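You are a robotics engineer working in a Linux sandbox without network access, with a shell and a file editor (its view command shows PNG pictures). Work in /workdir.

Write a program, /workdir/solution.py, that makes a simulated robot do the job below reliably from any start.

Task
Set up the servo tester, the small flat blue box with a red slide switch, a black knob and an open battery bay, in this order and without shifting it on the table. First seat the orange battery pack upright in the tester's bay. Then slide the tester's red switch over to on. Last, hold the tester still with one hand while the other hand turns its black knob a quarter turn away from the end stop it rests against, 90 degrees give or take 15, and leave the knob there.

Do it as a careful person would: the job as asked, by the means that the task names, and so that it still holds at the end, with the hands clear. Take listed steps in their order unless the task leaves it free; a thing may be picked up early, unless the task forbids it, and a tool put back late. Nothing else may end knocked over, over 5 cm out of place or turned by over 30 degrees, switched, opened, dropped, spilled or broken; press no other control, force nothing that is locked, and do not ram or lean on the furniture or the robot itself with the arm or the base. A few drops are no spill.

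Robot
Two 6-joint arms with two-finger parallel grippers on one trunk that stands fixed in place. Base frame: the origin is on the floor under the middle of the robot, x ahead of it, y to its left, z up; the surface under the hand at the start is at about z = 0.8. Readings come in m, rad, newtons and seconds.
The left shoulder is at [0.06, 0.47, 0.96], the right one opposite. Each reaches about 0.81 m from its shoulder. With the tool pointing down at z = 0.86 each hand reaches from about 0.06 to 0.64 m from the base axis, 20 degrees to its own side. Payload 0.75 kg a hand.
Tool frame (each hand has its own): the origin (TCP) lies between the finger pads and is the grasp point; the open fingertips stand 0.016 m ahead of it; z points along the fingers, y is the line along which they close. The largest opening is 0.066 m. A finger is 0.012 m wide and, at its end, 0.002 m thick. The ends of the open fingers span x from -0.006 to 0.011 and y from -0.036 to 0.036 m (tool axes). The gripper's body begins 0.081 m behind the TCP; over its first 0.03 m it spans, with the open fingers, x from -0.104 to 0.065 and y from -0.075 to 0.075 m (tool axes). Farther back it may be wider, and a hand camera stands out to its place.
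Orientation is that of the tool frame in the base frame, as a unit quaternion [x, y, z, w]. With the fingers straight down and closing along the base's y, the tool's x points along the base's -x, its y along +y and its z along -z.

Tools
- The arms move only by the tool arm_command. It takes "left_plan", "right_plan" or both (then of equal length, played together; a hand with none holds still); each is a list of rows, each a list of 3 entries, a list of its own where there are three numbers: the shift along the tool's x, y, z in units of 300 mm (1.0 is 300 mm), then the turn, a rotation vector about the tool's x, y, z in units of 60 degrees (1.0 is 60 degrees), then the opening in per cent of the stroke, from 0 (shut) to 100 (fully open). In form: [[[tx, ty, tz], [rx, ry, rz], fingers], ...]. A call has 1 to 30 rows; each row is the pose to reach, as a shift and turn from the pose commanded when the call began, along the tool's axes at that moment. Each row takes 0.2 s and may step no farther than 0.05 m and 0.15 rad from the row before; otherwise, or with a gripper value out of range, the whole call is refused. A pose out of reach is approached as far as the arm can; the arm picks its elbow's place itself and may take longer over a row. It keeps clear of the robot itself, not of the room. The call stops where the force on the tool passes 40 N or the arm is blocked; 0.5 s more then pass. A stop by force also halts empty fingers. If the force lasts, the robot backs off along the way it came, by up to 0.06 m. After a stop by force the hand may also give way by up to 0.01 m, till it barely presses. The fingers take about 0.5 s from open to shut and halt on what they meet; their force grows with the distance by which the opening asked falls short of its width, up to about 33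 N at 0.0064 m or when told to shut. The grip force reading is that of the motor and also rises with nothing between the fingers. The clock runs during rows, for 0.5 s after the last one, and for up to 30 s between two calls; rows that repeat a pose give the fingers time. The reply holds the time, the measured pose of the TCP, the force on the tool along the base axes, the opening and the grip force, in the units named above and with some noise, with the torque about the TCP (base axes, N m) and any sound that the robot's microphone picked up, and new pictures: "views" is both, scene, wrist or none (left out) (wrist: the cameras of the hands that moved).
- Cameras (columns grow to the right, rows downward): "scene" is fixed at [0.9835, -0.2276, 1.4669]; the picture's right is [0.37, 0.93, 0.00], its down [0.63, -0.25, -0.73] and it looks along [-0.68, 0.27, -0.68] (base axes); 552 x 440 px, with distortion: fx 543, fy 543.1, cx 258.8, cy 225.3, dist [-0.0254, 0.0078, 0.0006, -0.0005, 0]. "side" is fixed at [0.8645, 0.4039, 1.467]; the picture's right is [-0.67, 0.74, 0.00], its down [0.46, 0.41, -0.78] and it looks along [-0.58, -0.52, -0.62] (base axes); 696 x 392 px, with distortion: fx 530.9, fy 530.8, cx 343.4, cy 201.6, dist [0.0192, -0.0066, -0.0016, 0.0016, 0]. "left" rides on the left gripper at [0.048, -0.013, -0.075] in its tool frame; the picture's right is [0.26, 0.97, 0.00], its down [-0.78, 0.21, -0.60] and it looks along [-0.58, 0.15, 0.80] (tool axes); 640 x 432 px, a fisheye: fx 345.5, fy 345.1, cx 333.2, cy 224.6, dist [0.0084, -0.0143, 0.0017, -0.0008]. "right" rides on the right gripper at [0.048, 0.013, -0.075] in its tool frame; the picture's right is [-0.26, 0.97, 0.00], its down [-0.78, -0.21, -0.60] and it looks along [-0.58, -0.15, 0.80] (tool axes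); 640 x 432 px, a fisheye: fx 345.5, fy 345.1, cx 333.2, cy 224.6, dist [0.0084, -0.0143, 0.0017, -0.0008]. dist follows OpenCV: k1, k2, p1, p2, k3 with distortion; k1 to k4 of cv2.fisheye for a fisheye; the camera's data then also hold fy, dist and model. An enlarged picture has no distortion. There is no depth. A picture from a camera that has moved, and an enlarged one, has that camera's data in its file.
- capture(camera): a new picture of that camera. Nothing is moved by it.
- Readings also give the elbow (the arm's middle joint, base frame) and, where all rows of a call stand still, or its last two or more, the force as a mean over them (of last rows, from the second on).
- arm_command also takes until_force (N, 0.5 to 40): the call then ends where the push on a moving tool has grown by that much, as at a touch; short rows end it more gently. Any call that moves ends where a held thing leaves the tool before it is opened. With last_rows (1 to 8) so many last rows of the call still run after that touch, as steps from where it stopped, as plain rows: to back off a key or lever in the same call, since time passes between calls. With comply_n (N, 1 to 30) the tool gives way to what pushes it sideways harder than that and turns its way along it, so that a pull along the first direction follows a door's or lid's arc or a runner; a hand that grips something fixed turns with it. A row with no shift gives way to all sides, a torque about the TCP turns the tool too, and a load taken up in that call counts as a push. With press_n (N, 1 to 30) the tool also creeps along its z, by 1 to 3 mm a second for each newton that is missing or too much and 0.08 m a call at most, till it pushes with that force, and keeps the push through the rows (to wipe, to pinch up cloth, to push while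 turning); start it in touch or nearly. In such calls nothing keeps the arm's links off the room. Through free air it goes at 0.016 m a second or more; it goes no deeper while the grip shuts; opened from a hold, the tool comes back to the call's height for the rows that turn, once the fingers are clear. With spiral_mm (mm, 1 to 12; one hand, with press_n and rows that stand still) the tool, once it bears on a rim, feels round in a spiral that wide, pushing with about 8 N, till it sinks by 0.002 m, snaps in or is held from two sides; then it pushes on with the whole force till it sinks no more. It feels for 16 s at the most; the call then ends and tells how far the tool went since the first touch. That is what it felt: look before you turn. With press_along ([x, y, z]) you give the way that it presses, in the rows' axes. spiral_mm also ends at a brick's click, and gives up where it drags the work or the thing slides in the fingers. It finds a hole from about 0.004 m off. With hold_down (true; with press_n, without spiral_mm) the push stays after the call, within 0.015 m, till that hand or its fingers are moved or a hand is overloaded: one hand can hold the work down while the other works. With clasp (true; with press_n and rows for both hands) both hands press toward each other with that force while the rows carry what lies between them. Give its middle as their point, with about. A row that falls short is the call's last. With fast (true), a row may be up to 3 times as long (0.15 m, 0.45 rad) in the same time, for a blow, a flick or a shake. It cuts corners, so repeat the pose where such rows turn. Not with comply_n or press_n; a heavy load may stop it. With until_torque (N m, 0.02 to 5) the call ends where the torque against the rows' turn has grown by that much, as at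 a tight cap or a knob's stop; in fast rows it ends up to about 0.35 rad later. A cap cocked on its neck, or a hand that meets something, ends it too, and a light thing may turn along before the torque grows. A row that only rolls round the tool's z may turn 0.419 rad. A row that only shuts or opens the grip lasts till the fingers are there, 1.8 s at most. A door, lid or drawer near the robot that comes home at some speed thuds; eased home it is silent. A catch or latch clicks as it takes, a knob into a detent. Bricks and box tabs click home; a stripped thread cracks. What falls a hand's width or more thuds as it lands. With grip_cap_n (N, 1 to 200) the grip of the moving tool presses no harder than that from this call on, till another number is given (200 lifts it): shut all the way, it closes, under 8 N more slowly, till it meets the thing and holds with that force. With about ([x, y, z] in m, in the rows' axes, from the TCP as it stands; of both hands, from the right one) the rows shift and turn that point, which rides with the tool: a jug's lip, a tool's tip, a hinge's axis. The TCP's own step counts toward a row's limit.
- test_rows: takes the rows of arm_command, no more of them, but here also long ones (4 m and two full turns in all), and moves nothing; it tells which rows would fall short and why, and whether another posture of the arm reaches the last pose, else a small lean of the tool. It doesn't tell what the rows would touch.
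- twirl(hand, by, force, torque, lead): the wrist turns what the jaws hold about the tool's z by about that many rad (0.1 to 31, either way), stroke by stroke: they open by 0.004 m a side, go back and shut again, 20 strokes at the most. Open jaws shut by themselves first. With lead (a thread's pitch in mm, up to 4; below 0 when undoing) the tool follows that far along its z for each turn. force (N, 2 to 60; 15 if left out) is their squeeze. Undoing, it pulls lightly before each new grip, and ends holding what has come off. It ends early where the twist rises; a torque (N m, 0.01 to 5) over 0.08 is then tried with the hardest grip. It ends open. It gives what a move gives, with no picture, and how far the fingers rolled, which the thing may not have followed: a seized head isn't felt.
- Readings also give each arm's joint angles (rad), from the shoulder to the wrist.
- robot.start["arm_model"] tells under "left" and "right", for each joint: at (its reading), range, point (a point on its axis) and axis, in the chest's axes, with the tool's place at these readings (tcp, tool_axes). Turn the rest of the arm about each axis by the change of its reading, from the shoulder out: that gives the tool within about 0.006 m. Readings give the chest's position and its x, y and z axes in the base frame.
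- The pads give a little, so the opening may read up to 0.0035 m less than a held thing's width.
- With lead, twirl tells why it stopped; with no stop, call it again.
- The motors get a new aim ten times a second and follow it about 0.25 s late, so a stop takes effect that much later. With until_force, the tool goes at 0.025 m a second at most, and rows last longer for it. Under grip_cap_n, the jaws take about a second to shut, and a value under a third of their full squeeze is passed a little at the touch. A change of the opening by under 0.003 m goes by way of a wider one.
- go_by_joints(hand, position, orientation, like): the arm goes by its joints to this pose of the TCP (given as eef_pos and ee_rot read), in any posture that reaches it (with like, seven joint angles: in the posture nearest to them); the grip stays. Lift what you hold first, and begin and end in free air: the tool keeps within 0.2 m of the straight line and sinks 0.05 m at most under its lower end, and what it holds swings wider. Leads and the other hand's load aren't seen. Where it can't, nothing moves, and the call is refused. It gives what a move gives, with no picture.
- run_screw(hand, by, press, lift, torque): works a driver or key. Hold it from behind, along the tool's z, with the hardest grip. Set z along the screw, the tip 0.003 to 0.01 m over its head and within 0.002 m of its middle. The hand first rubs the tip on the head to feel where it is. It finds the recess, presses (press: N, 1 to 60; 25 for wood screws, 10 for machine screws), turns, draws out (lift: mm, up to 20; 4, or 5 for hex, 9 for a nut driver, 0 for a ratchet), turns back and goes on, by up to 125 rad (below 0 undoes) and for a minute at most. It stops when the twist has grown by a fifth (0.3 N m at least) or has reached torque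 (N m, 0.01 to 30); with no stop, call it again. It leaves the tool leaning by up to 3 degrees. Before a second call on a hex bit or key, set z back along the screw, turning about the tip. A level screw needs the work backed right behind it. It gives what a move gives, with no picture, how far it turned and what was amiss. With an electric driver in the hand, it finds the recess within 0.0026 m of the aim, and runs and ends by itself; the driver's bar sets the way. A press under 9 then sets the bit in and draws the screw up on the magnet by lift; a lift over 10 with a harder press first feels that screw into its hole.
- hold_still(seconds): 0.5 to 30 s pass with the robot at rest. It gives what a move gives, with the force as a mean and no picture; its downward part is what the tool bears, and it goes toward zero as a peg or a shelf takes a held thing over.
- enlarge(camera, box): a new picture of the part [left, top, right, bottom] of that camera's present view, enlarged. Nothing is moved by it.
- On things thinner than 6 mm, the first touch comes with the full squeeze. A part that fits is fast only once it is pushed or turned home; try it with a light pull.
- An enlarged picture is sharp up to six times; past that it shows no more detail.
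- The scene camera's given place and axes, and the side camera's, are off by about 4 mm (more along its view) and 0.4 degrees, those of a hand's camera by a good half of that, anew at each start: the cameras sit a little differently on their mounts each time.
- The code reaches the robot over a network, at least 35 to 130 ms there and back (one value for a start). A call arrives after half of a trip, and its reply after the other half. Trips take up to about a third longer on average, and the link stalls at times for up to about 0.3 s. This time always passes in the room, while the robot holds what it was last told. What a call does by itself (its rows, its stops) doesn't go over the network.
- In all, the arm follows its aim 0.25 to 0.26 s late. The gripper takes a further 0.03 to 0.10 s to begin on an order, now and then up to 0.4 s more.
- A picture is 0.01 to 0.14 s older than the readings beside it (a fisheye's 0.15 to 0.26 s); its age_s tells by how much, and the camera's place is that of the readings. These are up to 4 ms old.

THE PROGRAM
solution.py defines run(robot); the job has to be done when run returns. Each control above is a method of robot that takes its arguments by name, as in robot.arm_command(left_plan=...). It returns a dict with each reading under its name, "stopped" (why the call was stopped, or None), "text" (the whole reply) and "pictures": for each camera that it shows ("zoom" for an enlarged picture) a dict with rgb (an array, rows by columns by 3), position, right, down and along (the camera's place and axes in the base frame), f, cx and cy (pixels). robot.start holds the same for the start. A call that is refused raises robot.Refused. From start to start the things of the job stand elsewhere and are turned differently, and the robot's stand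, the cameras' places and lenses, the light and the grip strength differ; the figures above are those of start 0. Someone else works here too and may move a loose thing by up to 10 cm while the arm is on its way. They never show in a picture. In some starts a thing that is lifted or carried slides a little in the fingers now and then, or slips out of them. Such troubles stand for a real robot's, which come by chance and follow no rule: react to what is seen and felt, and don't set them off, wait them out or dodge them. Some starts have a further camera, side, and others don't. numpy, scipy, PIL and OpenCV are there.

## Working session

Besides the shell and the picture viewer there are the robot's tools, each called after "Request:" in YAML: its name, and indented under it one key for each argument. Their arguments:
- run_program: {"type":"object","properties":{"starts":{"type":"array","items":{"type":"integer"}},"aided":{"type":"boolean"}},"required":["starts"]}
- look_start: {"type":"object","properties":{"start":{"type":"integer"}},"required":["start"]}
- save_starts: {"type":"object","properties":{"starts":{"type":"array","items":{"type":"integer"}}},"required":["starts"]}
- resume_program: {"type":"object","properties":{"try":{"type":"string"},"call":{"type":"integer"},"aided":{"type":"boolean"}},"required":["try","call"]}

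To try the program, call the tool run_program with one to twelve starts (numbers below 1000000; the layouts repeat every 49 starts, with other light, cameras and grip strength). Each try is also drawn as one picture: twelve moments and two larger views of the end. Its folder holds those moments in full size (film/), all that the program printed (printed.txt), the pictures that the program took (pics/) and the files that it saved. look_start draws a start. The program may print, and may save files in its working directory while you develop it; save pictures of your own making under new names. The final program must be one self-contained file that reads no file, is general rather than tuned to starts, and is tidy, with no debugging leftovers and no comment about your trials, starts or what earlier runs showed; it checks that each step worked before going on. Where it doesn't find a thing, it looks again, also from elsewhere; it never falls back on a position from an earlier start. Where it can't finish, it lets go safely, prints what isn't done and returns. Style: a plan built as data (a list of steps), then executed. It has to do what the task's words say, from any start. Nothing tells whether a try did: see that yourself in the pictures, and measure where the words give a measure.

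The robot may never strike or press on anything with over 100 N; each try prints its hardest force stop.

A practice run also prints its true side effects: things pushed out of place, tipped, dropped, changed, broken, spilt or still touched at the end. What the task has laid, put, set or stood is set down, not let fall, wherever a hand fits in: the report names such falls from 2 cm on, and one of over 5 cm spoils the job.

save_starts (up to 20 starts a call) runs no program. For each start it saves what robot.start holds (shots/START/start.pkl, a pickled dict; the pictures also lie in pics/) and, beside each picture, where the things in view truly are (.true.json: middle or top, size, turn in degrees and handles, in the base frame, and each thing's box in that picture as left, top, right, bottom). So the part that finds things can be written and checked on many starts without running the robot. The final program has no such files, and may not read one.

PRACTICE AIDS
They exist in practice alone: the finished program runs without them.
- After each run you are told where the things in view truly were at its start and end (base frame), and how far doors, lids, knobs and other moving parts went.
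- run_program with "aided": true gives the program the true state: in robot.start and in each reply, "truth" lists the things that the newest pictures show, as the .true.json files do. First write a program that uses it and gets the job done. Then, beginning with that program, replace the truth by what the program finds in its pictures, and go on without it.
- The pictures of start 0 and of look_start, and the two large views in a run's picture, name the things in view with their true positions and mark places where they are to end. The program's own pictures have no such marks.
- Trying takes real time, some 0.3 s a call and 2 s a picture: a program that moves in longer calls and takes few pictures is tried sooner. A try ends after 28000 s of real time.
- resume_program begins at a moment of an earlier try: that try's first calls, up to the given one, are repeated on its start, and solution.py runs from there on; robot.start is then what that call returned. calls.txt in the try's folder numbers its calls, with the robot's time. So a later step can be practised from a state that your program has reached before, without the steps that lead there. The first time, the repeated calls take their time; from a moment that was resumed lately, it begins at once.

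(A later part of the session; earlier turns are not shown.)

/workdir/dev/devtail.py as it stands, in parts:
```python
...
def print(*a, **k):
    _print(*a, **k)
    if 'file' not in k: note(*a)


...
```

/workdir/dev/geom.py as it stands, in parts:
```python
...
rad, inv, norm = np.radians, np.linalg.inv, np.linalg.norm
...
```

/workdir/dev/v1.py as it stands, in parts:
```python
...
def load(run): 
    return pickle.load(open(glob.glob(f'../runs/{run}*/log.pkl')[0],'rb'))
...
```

```bash
cd /workdir; cat > dev/nudges.py <<'E'
import glob,pickle,numpy as np,re,sys
for d in sorted(glob.glob('/workdir/runs/0*')):
    if d[14:17]<sys.argv[1]: continue
    try: P=pickle.load(open(d+'/log.pkl','rb'))
    except Exception as e: continue
    seen={}
    out=[]
    for i,r in enumerate([P['start']]+[r for _,_,r in P['log']]):
        for t in r.get('truth') or []:
            c=t.get('centre')
            if c is None: continue
            if t['name'] in seen and np.linalg.norm(np.subtract(c,seen[t['name']]))>0.012 and (t['name']!='battery pack' or not gripped) and 'switch' not in t['name'] and 'lead' not in t['name']:
                out.append((i,t['name'],seen[t['name']],c))
            seen[t['name']]=c
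        if i==0: gripped=False
        if min(r.get('left_opening',1),r.get('right_opening',1))<0.04: gripped=True
    if out: print(d[14:],out[:3])
    del P
print('done')
E
timeout 560 python3 dev/nudges.py 026
```

```text
026_start1018 [(16, 'banana plug', [0.694, -0.171, 0.803], [0.774, -0.161, 0.803]), (17, 'banana plug', [0.774, -0.161, 0.803], [0.694, -0.171, 0.803]), (17, 'banana plug', [0.694, -0.171, 0.803], [0.774, -0.161, 0.803])]
026_start2000 [(13, 'banana plug', [0.694, -0.121, 0.803], [0.774, -0.111, 0.803]), (14, 'banana plug', [0.774, -0.111, 0.803], [0.694, -0.121, 0.803]), (14, 'banana plug', [0.694, -0.121, 0.803], [0.774, -0.111, 0.803])]
026_start2009 [(15, 'banana plug', [0.744, -0.121, 0.803], [0.824, -0.111, 0.803]), (15, 'balsa offcut', [0.915, 0.01, 0.81], [0.948, -0.002, 0.81]), (16, 'banana plug', [0.824, -0.111, 0.803], [0.744, -0.121, 0.803])]
026_start2019 [(41, 'banana plug', [0.744, -0.071, 0.803], [0.824, -0.061, 0.803]), (42, 'banana plug', [0.824, -0.061, 0.803], [0.744, -0.071, 0.803]), (42, 'banana plug', [0.744, -0.071, 0.803], [0.824, -0.061, 0.803])]
026_start2020 [(14, 'banana plug', [0.694, -0.121, 0.803], [0.774, -0.111, 0.803]), (15, 'banana plug', [0.774, -0.111, 0.803], [0.694, -0.121, 0.803]), (15, 'banana plug', [0.694, -0.121, 0.803], [0.774, -0.111, 0.803])]
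026_start2022 [(16, 'banana plug', [0.694, -0.121, 0.803], [0.774, -0.111, 0.803]), (17, 'banana plug', [0.774, -0.111, 0.803], [0.694, -0.121, 0.803]), (17, 'banana plug', [0.694, -0.121, 0.803], [0.774, -0.111, 0.803])]
026_start2026 [(13, 'banana plug', [0.744, -0.121, 0.803], [0.824, -0.111, 0.803]), (14, 'banana plug', [0.824, -0.111, 0.803], [0.744, -0.121, 0.803]), (14, 'banana plug', [0.744, -0.121, 0.803], [0.824, -0.111, 0.803])]
026_start2032 [(13, 'banana plug', [0.744, -0.121, 0.803], [0.824, -0.111, 0.803]), (13, 'balsa offcut', [0.915, 0.01, 0.81], [0.948, -0.002, 0.81]), (14, 'banana plug', [0.824, -0.111, 0.803], [0.744, -0.121, 0.803])]
026_start2037 [(13, 'banana plug', [0.694, -0.171, 0.803], [0.774, -0.161, 0.803]), (14, 'banana plug', [0.774, -0.161, 0.803], [0.694, -0.171, 0.803]), (14, 'banana plug', [0.694, -0.171, 0.803], [0.774, -0.161, 0.803])]
026_start2041 [(13, 'banana plug', [0.694, -0.121, 0.803], [0.774, -0.111, 0.803]), (14, 'banana plug', [0.774, -0.111, 0.803], [0.694, -0.121, 0.803]), (14, 'banana plug', [0.694, -0.121, 0.803], [0.774, -0.111, 0.803])]
026_start2046 [(14, 'banana plug', [0.694, -0.221, 0.803], [0.774, -0.211, 0.803]), (15, 'banana plug', [0.774, -0.211, 0.803], [0.694, -0.221, 0.803]), (15, 'banana plug', [0.694, -0.221, 0.803], [0.774, -0.211, 0.803])]
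026_start49024 [(13, 'banana plug', [0.694, -0.071, 0.803], [0.774, -0.061, 0.803]), (13, 'balsa offcut', [0.865, 0.06, 0.81], [0.898, 0.048, 0.81]), (14, 'banana plug', [0.774, -0.061, 0.803], [0.694, -0.071, 0.803])]
027_start2026 [(13, 'banana plug', [0.744, -0.121, 0.803], [0.824, -0.111, 0.803]), (14, 'banana plug', [0.824, -0.111, 0.803], [0.744, -0.121, 0.803]), (14, 'banana plug', [0.744, -0.121, 0.803], [0.824, -0.111, 0.803])]
027_start2041 [(13, 'banana plug', [0.694, -0.121, 0.803], [0.774, -0.111, 0.803]), (14, 'banana plug', [0.774, -0.111, 0.803], [0.694, -0.121, 0.803]), (14, 'banana plug', [0.694, -0.121, 0.803], [0.774, -0.111, 0.803])]
027_start3000 [(14, 'banana plug', [0.694, -0.121, 0.803], [0.774, -0.111, 0.803]), (15, 'banana plug', [0.774, -0.111, 0.803], [0.694, -0.121, 0.803]), (15, 'banana plug', [0.694, -0.121, 0.803], [0.774, -0.111, 0.803])]
027_start3002 [(16, 'banana plug', [0.694, -0.121, 0.803], [0.774, -0.111, 0.803]), (17, 'banana plug', [0.774, -0.111, 0.803], [0.694, -0.121, 0.803]), (17, 'banana plug', [0.694, -0.121, 0.803], [0.774, -0.111, 0.803])]
027_start3004 [(24, 'banana plug', [0.694, -0.071, 0.803], [0.774, -0.061, 0.803]), (25, 'banana plug', [0.774, -0.061, 0.803], [0.694, -0.071, 0.803]), (25, 'banana plug', [0.694, -0.071, 0.803], [0.774, -0.061, 0.803])]
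027_start3006 [(13, 'banana plug', [0.744, -0.121, 0.803], [0.824, -0.111, 0.803]), (14, 'banana plug', [0.824, -0.111, 0.803], [0.744, -0.121, 0.803]), (14, 'banana plug', [0.744, -0.121, 0.803], [0.824, -0.111, 0.803])]
027_start3008 [(13, 'banana plug', [0.694, -0.121, 0.803], [0.774, -0.111, 0.803]), (14, 'banana plug', [0.774, -0.111, 0.803], [0.694, -0.121, 0.803]), (14, 'banana plug', [0.694, -0.121, 0.803], [0.774, -0.111, 0.803])]
027_start3010 [(13, 'banana plug', [0.694, -0.121, 0.803], [0.774, -0.111, 0.803]), (13, 'balsa offcut', [0.865, 0.01, 0.81], [0.898, -0.002, 0.81]), (14, 'banana plug', [0.774, -0.111, 0.803], [0.694, -0.121, 0.803])]
027_start3012 [(13, 'banana plug', [0.744, -0.121, 0.803], [0.824, -0.111, 0.803]), (13, 'balsa offcut', [0.915, 0.01, 0.81], [0.948, -0.002, 0.81]), (14, 'banana plug', [0.824, -0.111, 0.803], [0.744, -0.121, 0.803])]
027_start3014 [(13, 'banana plug', [0.694, -0.171, 0.803], [0.774, -0.161, 0.803]), (14, 'banana plug', [0.774, -0.161, 0.803], [0.694, -0.171, 0.803]), (14, 'banana plug', [0.694, -0.171, 0.803], [0.774, -0.161, 0.803])]
027_start3016 [(16, 'banana plug', [0.744, -0.171, 0.803], [0.824, -0.161, 0.803]), (16, 'balsa offcut', [0.915, -0.04, 0.81], [0.948, -0.052, 0.81]), (17, 'banana plug', [0.824, -0.161, 0.803], [0.744, -0.171, 0.803])]
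027_start3018 [(13, 'banana plug', [0.694, -0.121, 0.803], [0.774, -0.111, 0.803]), (14, 'banana plug', [0.774, -0.111, 0.803], [0.694, -0.121, 0.803]), (14, 'banana plug', [0.694, -0.121, 0.803], [0.774, -0.111, 0.803])]
028_start103 [(24, 'banana plug', [0.744, -0.121, 0.803], [0.824, -0.111, 0.803]), (25, 'banana plug', [0.824, -0.111, 0.803], [0.744, -0.121, 0.803]), (25, 'banana plug', [0.744, -0.121, 0.803], [0.824, -0.111, 0.803])]
028_start2026 [(13, 'banana plug', [0.744, -0.121, 0.803], [0.824, -0.111, 0.803]), (14, 'banana plug', [0.824, -0.111, 0.803], [0.744, -0.121, 0.803]), (14, 'banana plug', [0.744, -0.121, 0.803], [0.824, -0.111, 0.803])]
028_start2032 [(13, 'banana plug', [0.744, -0.121, 0.803], [0.824, -0.111, 0.803]), (13, 'balsa offcut', [0.915, 0.01, 0.81], [0.948, -0.002, 0.81]), (14, 'banana plug', [0.824, -0.111, 0.803], [0.744, -0.121, 0.803])]
028_start2041 [(13, 'banana plug', [0.694, -0.121, 0.803], [0.774, -0.111, 0.803]), (14, 'banana plug', [0.774, -0.111, 0.803], [0.694, -0.121, 0.803]), (14, 'banana plug', [0.694, -0.121, 0.803], [0.774, -0.111, 0.803])]
028_start3008 [(13, 'banana plug', [0.694, -0.121, 0.803], [0.774, -0.111, 0.803]), (14, 'banana plug', [0.774, -0.111, 0.803], [0.694, -0.121, 0.803]), (14, 'banana plug', [0.694, -0.121, 0.803], [0.774, -0.111, 0.803])]
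028_start3014 [(13, 'banana plug', [0.694, -0.171, 0.803], [0.774, -0.161, 0.803]), (14, 'banana plug', [0.774, -0.161, 0.803], [0.694, -0.171, 0.803]), (14, 'banana plug', [0.694, -0.171, 0.803], [0.774, -0.161, 0.803])]
028_start3020 [(13, 'banana plug', [0.694, -0.071, 0.803], [0.774, -0.061, 0.803]), (13, 'balsa offcut', [0.865, 0.06, 0.81], [0.898, 0.048, 0.81]), (14, 'banana plug', [0.774, -0.061, 0.803], [0.694, -0.071, 0.803])]
028_start3022 [(13, 'banana plug', [0.694, -0.121, 0.803], [0.774, -0.111, 0.803]), (14, 'banana plug', [0.774, -0.111, 0.803], [0.694, -0.121, 0.803]), (14, 'banana plug', [0.694, -0.121, 0.803], [0.774, -0.111, 0.803])]
028_start3024 [(21, 'banana plug', [0.694, -0.121, 0.803], [0.774, -0.111, 0.803]), (22, 'banana plug', [0.774, -0.111, 0.803], [0.694, -0.121, 0.803]), (22, 'banana plug', [0.694, -0.121, 0.803], [0.774, -0.111, 0.803])]
028_start3026 [(14, 'banana plug', [0.694, -0.221, 0.803], [0.774, -0.211, 0.803]), (15, 'banana plug', [0.774, -0.211, 0.803], [0.694, -0.221, 0.803]), (15, 'banana plug', [0.694, -0.221, 0.803], [0.774, -0.211, 0.803])]
028_start3028 [(13, 'banana plug', [0.694, -0.171, 0.803], [0.774, -0.161, 0.803]), (14, 'banana plug', [0.774, -0.161, 0.803], [0.694, -0.171, 0.803]), (14, 'banana plug', [0.694, -0.171, 0.803], [0.774, -0.161, 0.803])]
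028_start510 [(13, 'banana plug', [0.694, -0.171, 0.803], [0.774, -0.161, 0.803]), (13, 'balsa offcut', [0.865, -0.04, 0.81], [0.898, -0.052, 0.81]), (14, 'banana plug', [0.774, -0.161, 0.803], [0.694, -0.171, 0.803])]
029_start2009 [(15, 'banana plug', [0.744, -0.121, 0.803], [0.824, -0.111, 0.803]), (15, 'balsa offcut', [0.915, 0.01, 0.81], [0.948, -0.002, 0.81]), (16, 'banana plug', [0.824, -0.111, 0.803], [0.744, -0.121, 0.803])]
029_start2019 [(42, 'banana plug', [0.744, -0.071, 0.803], [0.824, -0.061, 0.803]), (43, 'banana plug', [0.824, -0.061, 0.803], [0.744, -0.071, 0.803]), (43, 'banana plug', [0.744, -0.071, 0.803], [0.824, -0.061, 0.803])]
029_start2020 [(14, 'banana plug', [0.694, -0.121, 0.803], [0.774, -0.111, 0.803]), (15, 'banana plug', [0.774, -0.111, 0.803], [0.694, -0.121, 0.803]), (15, 'banana plug', [0.694, -0.121, 0.803], [0.774, -0.111, 0.803])]
029_start2022 [(14, 'banana plug', [0.694, -0.121, 0.803], [0.774, -0.111, 0.803]), (15, 'banana plug', [0.774, -0.111, 0.803], [0.694, -0.121, 0.803]), (15, 'banana plug', [0.694, -0.121, 0.803], [0.774, -0.111, 0.803])]
029_start2037 [(13, 'banana plug', [0.694, -0.171, 0.803], [0.774, -0.161, 0.803]), (14, 'banana plug', [0.774, -0.161, 0.803], [0.694, -0.171, 0.803]), (14, 'banana plug', [0.694, -0.171, 0.803], [0.774, -0.161, 0.803])]
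029_start2041 [(13, 'banana plug', [0.694, -0.121, 0.803], [0.774, -0.111, 0.803]), (14, 'banana plug', [0.774, -0.111, 0.803], [0.694, -0.121, 0.803]), (14, 'banana plug', [0.694, -0.121, 0.803], [0.774, -0.111, 0.803])]
029_start3000 [(14, 'banana plug', [0.694, -0.121, 0.803], [0.774, -0.111, 0.803]), (15, 'banana plug', [0.774, -0.111, 0.803], [0.694, -0.121, 0.803]), (15, 'banana plug', [0.694, -0.121, 0.803], [0.774, -0.111, 0.803])]
029_start3006 [(13, 'banana plug', [0.744, -0.121, 0.803], [0.824, -0.111, 0.803]), (14, 'banana plug', [0.824, -0.111, 0.803], [0.744, -0.121, 0.803]), (14, 'banana plug', [0.744, -0.121, 0.803], [0.824, -0.111, 0.803])]
029_start3020 [(13, 'banana plug', [0.694, -0.071, 0.803], [0.774, -0.061, 0.803]), (13, 'balsa offcut', [0.865, 0.06, 0.81], [0.898, 0.048, 0.81]), (14, 'banana plug', [0.774, -0.061, 0.803], [0.694, -0.071, 0.803])]
029_start308 [(13, 'banana plug', [0.744, -0.121, 0.803], [0.824, -0.111, 0.803]), (14, 'banana plug', [0.824, -0.111, 0.803], [0.744, -0.121, 0.803]), (14, 'banana plug', [0.744, -0.121, 0.803], [0.824, -0.111, 0.803])]
029_start359 [(13, 'banana plug', [0.694, -0.121, 0.803], [0.774, -0.111, 0.803]), (14, 'banana plug', [0.774, -0.111, 0.803], [0.694, -0.121, 0.803]), (14, 'banana plug', [0.694, -0.121, 0.803], [0.774, -0.111, 0.803])]
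029_start560 [(13, 'banana plug', [0.694, -0.121, 0.803], [0.774, -0.111, 0.803]), (13, 'balsa offcut', [0.865, 0.01, 0.81], [0.898, -0.002, 0.81]), (14, 'banana plug', [0.774, -0.111, 0.803], [0.694, -0.121, 0.803])]
030_start10007 [(11, 'banana plug', [0.694, -0.121, 0.803], [0.774, -0.111, 0.803]), (12, 'banana plug', [0.774, -0.111, 0.803], [0.694, -0.121, 0.803]), (12, 'banana plug', [0.694, -0.121, 0.803], [0.774, -0.111, 0.803])]
030_start123456 [(10, 'banana plug', [0.694, -0.171, 0.803], [0.774, -0.161, 0.803]), (11, 'banana plug', [0.774, -0.161, 0.803], [0.694, -0.171, 0.803]), (11, 'banana plug', [0.694, -0.171, 0.803], [0.774, -0.161, 0.803])]
030_start250000 [(10, 'banana plug', [0.694, -0.121, 0.803], [0.774, -0.111, 0.803]), (11, 'banana plug', [0.774, -0.111, 0.803], [0.694, -0.121, 0.803]), (11, 'banana plug', [0.694, -0.121, 0.803], [0.774, -0.111, 0.803])]
030_start333333 [(19, 'banana plug', [0.694, -0.121, 0.803], [0.774, -0.111, 0.803]), (20, 'banana plug', [0.774, -0.111, 0.803], [0.694, -0.121, 0.803]), (20, 'banana plug', [0.694, -0.121, 0.803], [0.774, -0.111, 0.803])]
030_start500001 [(21, 'banana plug', [0.744, -0.121, 0.803], [0.824, -0.111, 0.803]), (22, 'banana plug', [0.824, -0.111, 0.803], [0.744, -0.121, 0.803]), (22, 'banana plug', [0.744, -0.121, 0.803], [0.824, -0.111, 0.803])]
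030_start54321 [(10, 'banana plug', [0.694, -0.121, 0.803], [0.774, -0.111, 0.803]), (11, 'banana plug', [0.774, -0.111, 0.803], [0.694, -0.121, 0.803]), (11, 'banana plug', [0.694, -0.121, 0.803], [0.774, -0.111, 0.803])]
030_start654321 [(11, 'banana plug', [0.694, -0.071, 0.803], [0.774, -0.061, 0.803]), (12, 'banana plug', [0.774, -0.061, 0.803], [0.694, -0.071, 0.803]), (12, 'banana plug', [0.694, -0.071, 0.803], [0.774, -0.061, 0.803])]
030_start700001 [(10, 'banana plug', [0.694, -0.071, 0.803], [0.774, -0.061, 0.803]), (11, 'banana plug', [0.774, -0.061, 0.803], [0.694, -0.071, 0.803]), (11, 'banana plug', [0.694, -0.071, 0.803], [0.774, -0.061, 0.803])]
030_start777777 [(11, 'banana plug', [0.744, -0.121, 0.803], [0.824, -0.111, 0.803]), (11, 'balsa offcut', [0.915, 0.01, 0.81], [0.948, -0.002, 0.81]), (12, 'banana plug', [0.824, -0.111, 0.803], [0.744, -0.121, 0.803])]
030_start888888 [(10, 'banana plug', [0.694, -0.171, 0.803], [0.774, -0.161, 0.803]), (10, 'balsa offcut', [0.865, -0.04, 0.81], [0.898, -0.052, 0.81]), (11, 'banana plug', [0.774, -0.161, 0.803], [0.694, -0.171, 0.803])]
030_start99999 [(10, 'banana plug', [0.694, -0.171, 0.803], [0.774, -0.161, 0.803]), (11, 'banana plug', [0.774, -0.161, 0.803], [0.694, -0.171, 0.803]), (11, 'banana plug', [0.694, -0.171, 0.803], [0.774, -0.161, 0.803])]
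030_start999999 [(12, 'banana plug', [0.694, -0.121, 0.803], [0.774, -0.111, 0.803]), (13, 'banana plug', [0.774, -0.111, 0.803], [0.694, -0.121, 0.803]), (13, 'banana plug', [0.694, -0.121, 0.803], [0.774, -0.111, 0.803])]
031_start77 [(10, 'banana plug', [0.694, -0.171, 0.803], [0.774, -0.161, 0.803]), (11, 'banana plug', [0.774, -0.161, 0.803], [0.694, -0.171, 0.803]), (11, 'banana plug', [0.694, -0.171, 0.803], [0.774, -0.161, 0.803])]
031_start777826 [(12, 'banana plug', [0.744, -0.121, 0.803], [0.824, -0.111, 0.803]), (12, 'balsa offcut', [0.915, 0.01, 0.81], [0.948, -0.002, 0.81]), (13, 'banana plug', [0.824, -0.111, 0.803], [0.744, -0.121, 0.803])]
031_start888888 [(10, 'banana plug', [0.694, -0.171, 0.803], [0.774, -0.161, 0.803]), (10, 'balsa offcut', [0.865, -0.04, 0.81], [0.898, -0.052, 0.81]), (11, 'banana plug', [0.774, -0.161, 0.803], [0.694, -0.171, 0.803])]
031_start888937 [(10, 'banana plug', [0.694, -0.171, 0.803], [0.774, -0.161, 0.803]), (11, 'banana plug', [0.774, -0.161, 0.803], [0.694, -0.171, 0.803]), (11, 'banana plug', [0.694, -0.171, 0.803], [0.774, -0.161, 0.803])]
032_start2020 [(11, 'banana plug', [0.694, -0.121, 0.803], [0.774, -0.111, 0.803]), (12, 'banana plug', [0.774, -0.111, 0.803], [0.694, -0.121, 0.803]), (12, 'banana plug', [0.694, -0.121, 0.803], [0.774, -0.111, 0.803])]
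032_start2037 [(10, 'banana plug', [0.694, -0.171, 0.803], [0.774, -0.161, 0.803]), (10, 'balsa offcut', [0.865, -0.04, 0.81], [0.898, -0.052, 0.81]), (11, 'banana plug', [0.774, -0.161, 0.803], [0.694, -0.171, 0.803])]
032_start77 [(10, 'banana plug', [0.694, -0.171, 0.803], [0.774, -0.161, 0.803]), (11, 'banana plug', [0.774, -0.161, 0.803], [0.694, -0.171, 0.803]), (11, 'banana plug', [0.694, -0.171, 0.803], [0.774, -0.161, 0.803])]
032_start777777 [(11, 'banana plug', [0.744, -0.121, 0.803], [0.824, -0.111, 0.803]), (11, 'balsa offcut', [0.915, 0.01, 0.81], [0.948, -0.002, 0.81]), (12, 'banana plug', [0.824, -0.111, 0.803], [0.744, -0.121, 0.803])]
032_start888888 [(10, 'banana plug', [0.694, -0.171, 0.803], [0.774, -0.161, 0.803]), (10, 'balsa offcut', [0.865, -0.04, 0.81], [0.898, -0.052, 0.81]), (11, 'banana plug', [0.774, -0.161, 0.803], [0.694, -0.171, 0.803])]
032_start888937 [(10, 'banana plug', [0.694, -0.171, 0.803], [0.774, -0.161, 0.803]), (11, 'banana plug', [0.774, -0.161, 0.803], [0.694, -0.171, 0.803]), (11, 'banana plug', [0.694, -0.171, 0.803], [0.774, -0.161, 0.803])]
033_start101807 [(15, 'banana plug', [0.744, -0.121, 0.803], [0.824, -0.111, 0.803]), (16, 'banana plug', [0.824, -0.111, 0.803], [0.744, -0.121, 0.803]), (16, 'banana plug', [0.744, -0.121, 0.803], [0.824, -0.111, 0.803])]
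033_start107252 [(13, 'banana plug', [0.694, -0.121, 0.803], [0.774, -0.111, 0.803]), (14, 'banana plug', [0.774, -0.111, 0.803], [0.694, -0.121, 0.803]), (14, 'banana plug', [0.694, -0.121, 0.803], [0.774, -0.111, 0.803])]
033_start112655 [(13, 'banana plug', [0.744, -0.121, 0.803], [0.824, -0.111, 0.803]), (14, 'banana plug', [0.824, -0.111, 0.803], [0.744, -0.121, 0.803]), (14, 'banana plug', [0.744, -0.121, 0.803], [0.824, -0.111, 0.803])]
033_start118104 [(13, 'banana plug', [0.744, -0.121, 0.803], [0.824, -0.111, 0.803]), (13, 'balsa offcut', [0.915, 0.01, 0.81], [0.948, -0.002, 0.81]), (14, 'banana plug', [0.824, -0.111, 0.803], [0.744, -0.121, 0.803])]
033_start123556 [(16, 'banana plug', [0.744, -0.171, 0.803], [0.824, -0.161, 0.803]), (16, 'balsa offcut', [0.915, -0.04, 0.81], [0.948, -0.052, 0.81]), (17, 'banana plug', [0.824, -0.161, 0.803], [0.744, -0.171, 0.803])]
033_start63706 [(13, 'banana plug', [0.694, -0.071, 0.803], [0.774, -0.061, 0.803]), (14, 'banana plug', [0.774, -0.061, 0.803], [0.694, -0.071, 0.803]), (14, 'banana plug', [0.694, -0.071, 0.803], [0.774, -0.061, 0.803])]
033_start69148 [(13, 'banana plug', [0.694, -0.071, 0.803], [0.774, -0.061, 0.803]), (14, 'banana plug', [0.774, -0.061, 0.803], [0.694, -0.071, 0.803]), (14, 'banana plug', [0.694, -0.071, 0.803], [0.774, -0.061, 0.803])]
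033_start74590 [(13, 'banana plug', [0.694, -0.071, 0.803], [0.774, -0.061, 0.803]), (14, 'banana plug', [0.774, -0.061, 0.803], [0.694, -0.071, 0.803]), (14, 'banana plug', [0.694, -0.071, 0.803], [0.774, -0.061, 0.803])]
033_start80035 [(13, 'banana plug', [0.694, -0.121, 0.803], [0.774, -0.111, 0.803]), (13, 'balsa offcut', [0.865, 0.01, 0.81], [0.898, -0.002, 0.81]), (14, 'banana plug', [0.774, -0.111, 0.803], [0.694, -0.121, 0.803])]
033_start85478 [(13, 'banana plug', [0.744, -0.071, 0.803], [0.824, -0.061, 0.803]), (14, 'banana plug', [0.824, -0.061, 0.803], [0.744, -0.071, 0.803]), (14, 'banana plug', [0.744, -0.071, 0.803], [0.824, -0.061, 0.803])]
033_start90921 [(13, 'banana plug', [0.694, -0.121, 0.803], [0.774, -0.111, 0.803]), (14, 'banana plug', [0.774, -0.111, 0.803], [0.694, -0.121, 0.803]), (14, 'banana plug', [0.694, -0.121, 0.803], [0.774, -0.111, 0.803])]
033_start96364 [(14, 'banana plug', [0.694, -0.171, 0.803], [0.774, -0.161, 0.803]), (15, 'banana plug', [0.774, -0.161, 0.803], [0.694, -0.171, 0.803]), (15, 'banana plug', [0.694, -0.171, 0.803], [0.774, -0.161, 0.803])]
034_start107252 [(18, 'banana plug', [0.694, -0.121, 0.803], [0.774, -0.111, 0.803]), (18, 'balsa offcut', [0.865, 0.01, 0.81], [0.898, -0.002, 0.81]), (19, 'banana plug', [0.774, -0.111, 0.803], [0.694, -0.121, 0.803])]
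034_start123556 [(18, 'banana plug', [0.744, -0.171, 0.803], [0.824, -0.161, 0.803]), (18, 'balsa offcut', [0.915, -0.04, 0.81], [0.948, -0.052, 0.81]), (19, 'banana plug', [0.824, -0.161, 0.803], [0.744, -0.171, 0.803])]
034_start63706 [(15, 'banana plug', [0.694, -0.071, 0.803], [0.774, -0.061, 0.803]), (16, 'banana plug', [0.774, -0.061, 0.803], [0.694, -0.071, 0.803]), (16, 'banana plug', [0.694, -0.071, 0.803], [0.774, -0.061, 0.803])]
034_start80035 [(15, 'banana plug', [0.694, -0.121, 0.803], [0.774, -0.111, 0.803]), (15, 'balsa offcut', [0.865, 0.01, 0.81], [0.898, -0.002, 0.81]), (16, 'banana plug', [0.774, -0.111, 0.803], [0.694, -0.121, 0.803])]
034_start85478 [(15, 'banana plug', [0.744, -0.071, 0.803], [0.824, -0.061, 0.803]), (16, 'banana plug', [0.824, -0.061, 0.803], [0.744, -0.071, 0.803]), (16, 'banana plug', [0.744, -0.071, 0.803], [0.824, -0.061, 0.803])]
034_start90921 [(66, 'banana plug', [0.694, -0.121, 0.803], [0.774, -0.111, 0.803]), (67, 'banana plug', [0.774, -0.111, 0.803], [0.694, -0.121, 0.803]), (67, 'banana plug', [0.694, -0.121, 0.803], [0.774, -0.111, 0.803])]
done
```

```bash
cd /workdir; for f in $(grep -lE "not in the hand|does not go down|slipped out" runs/0{1,2}*/printed.txt runs/03[0-3]*/printed.txt); do echo "$f: $(grep -E 'While|done' $f | sed 's/.*: //' | cut -c1-50 | tr '\n' '|')"; done | cut -c1-260
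```

```text
runs/014_start13/printed.txt: the battery pack has slipped out of the fingers.|the battery pack is not where it was.|All steps are done.|
runs/021_start77/printed.txt: the battery pack does not go down.|All steps are done.|
runs/023_start103/printed.txt: the battery pack has slipped out of the fingers.|All steps are done.|
runs/023_start510/printed.txt: the battery pack has slipped out of the fingers.|the battery pack has slipped out of the fingers.|All steps are done.|
runs/023_start560/printed.txt: the battery pack does not go down.|All steps are done.|
runs/024_start490029/printed.txt: the battery pack does not go down.|All steps are done.|
runs/024_start49024/printed.txt: the battery pack is not in the hand as it should b|the battery pack is not in the hand as it should b|the battery pack is not in the hand as it should b|the battery pack is not in the hand as it should b|the battery pack is not
runs/026_start2026/printed.txt: the battery pack has slipped out of the fingers.|the left hand does not see the tester where it sho|the left hand does not see the tester where it sho|the left hand does not see the tester where it sho|the left hand does not see
runs/026_start2032/printed.txt: the battery pack has slipped out of the fingers.|All steps are done.|
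runs/026_start2041/printed.txt: the battery pack has slipped out of the fingers.|the battery pack has slipped out of the fingers.|no hand can bring the battery pack from where it i|no hand can bring the battery pack from where it i|no hand can bring the batter
runs/027_start2026/printed.txt: the battery pack has slipped out of the fingers.|All steps are done.|
runs/027_start2041/printed.txt: the battery pack has slipped out of the fingers.|no hand can bring the battery pack from where it i|no hand can bring the battery pack from where it i|no hand can bring the battery pack from where it i|no hand can bring the batt
runs/027_start3008/printed.txt: the battery pack has slipped out of the fingers.|the battery pack has slipped out of the fingers.|the battery pack does not go down.|All steps are done.|
runs/027_start3014/printed.txt: the battery pack has slipped out of the fingers.|the battery pack does not go down.|All steps are done.|
```

```bash
cd /workdir; cp -r dev dev_bak5; for f in $(grep -lE "slipped out" runs/02[3-9]*/printed.txt runs/03[0-3]*/printed.txt); do d=$(dirname $f); echo "## $d"; grep -A2 "slipped out" $d/notes.txt | grep TRUTH | cut -c9-130; grep -B12 "slipped out" $d/notes.txt | grep -oE "^(gripped|track|off|lowered|carry cost)" | tr '\n' ' '; echo; done
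```

```text
## runs/023_start103
 ry pack ([0.481, 0.264, 0.836], -61.0, 0);  switch 0.0;  tester ([0.467, 0.013, 0.822], 8.0, 0); er knob -70.0
gripped 
## runs/023_start510
 ry pack ([0.382, 0.054, 0.836], 158.0, 0);  switch 0.0;  tester ([0.545, -0.154, 0.822], -96.0, 0); er knob -70.0
 ry pack ([0.383, 0.059, 0.836], 157.0, 0);  switch 0.0;  tester ([0.545, -0.154, 0.822], -96.0, 0); er knob -70.0
gripped gripped 
## runs/026_start2026
 ry pack ([0.344, 0.122, 0.836], 100.0, 0);  switch 0.0;  tester ([0.535, -0.175, 0.822], 0.0, 0); er knob -70.0
gripped 
## runs/026_start2032
 ry pack ([0.442, 0.251, 0.836], -86.0, 0);  switch 0.0;  tester ([0.606, 0.059, 0.822], -121.0, 0); er knob -70.0
gripped 
## runs/026_start2041
 ry pack ([0.326, 0.141, 0.836], -78.0, 0);  switch 0.0;  tester ([0.559, -0.01, 0.822], 98.0, 0); er knob -70.0
 ry pack ([0.325, 0.142, 0.836], -77.0, 0);  switch 0.0;  tester ([0.559, -0.01, 0.822], 98.0, 0); er knob -70.0
gripped gripped 
## runs/027_start2026
 ry pack ([0.344, 0.122, 0.836], 100.0, 0);  switch 0.0;  tester ([0.535, -0.175, 0.822], 0.0, 0); er knob -70.0
gripped 
## runs/027_start2041
 ry pack ([0.538, -0.054, 0.88], -83.0, 3);  switch -0.0;  tester ([0.559, -0.01, 0.822], 98.0, 0); er knob -70.0; contact
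gripped track 
## runs/027_start3008
 ry pack ([0.349, 0.08, 0.836], -84.0, 0);  switch 0.0;  tester ([0.477, 0.02, 0.822], 121.0, 0); er knob -70.0
 ry pack ([0.346, 0.075, 0.836], -84.0, 0);  switch 0.0;  tester ([0.477, 0.02, 0.822], 121.0, 0); er knob -70.0
gripped gripped 
## runs/027_start3014
 ry pack ([0.488, 0.135, 0.836], 28.0, 0);  switch 0.0;  tester ([0.409, -0.117, 0.822], -72.0, 0); er knob -70.0
gripped 
```

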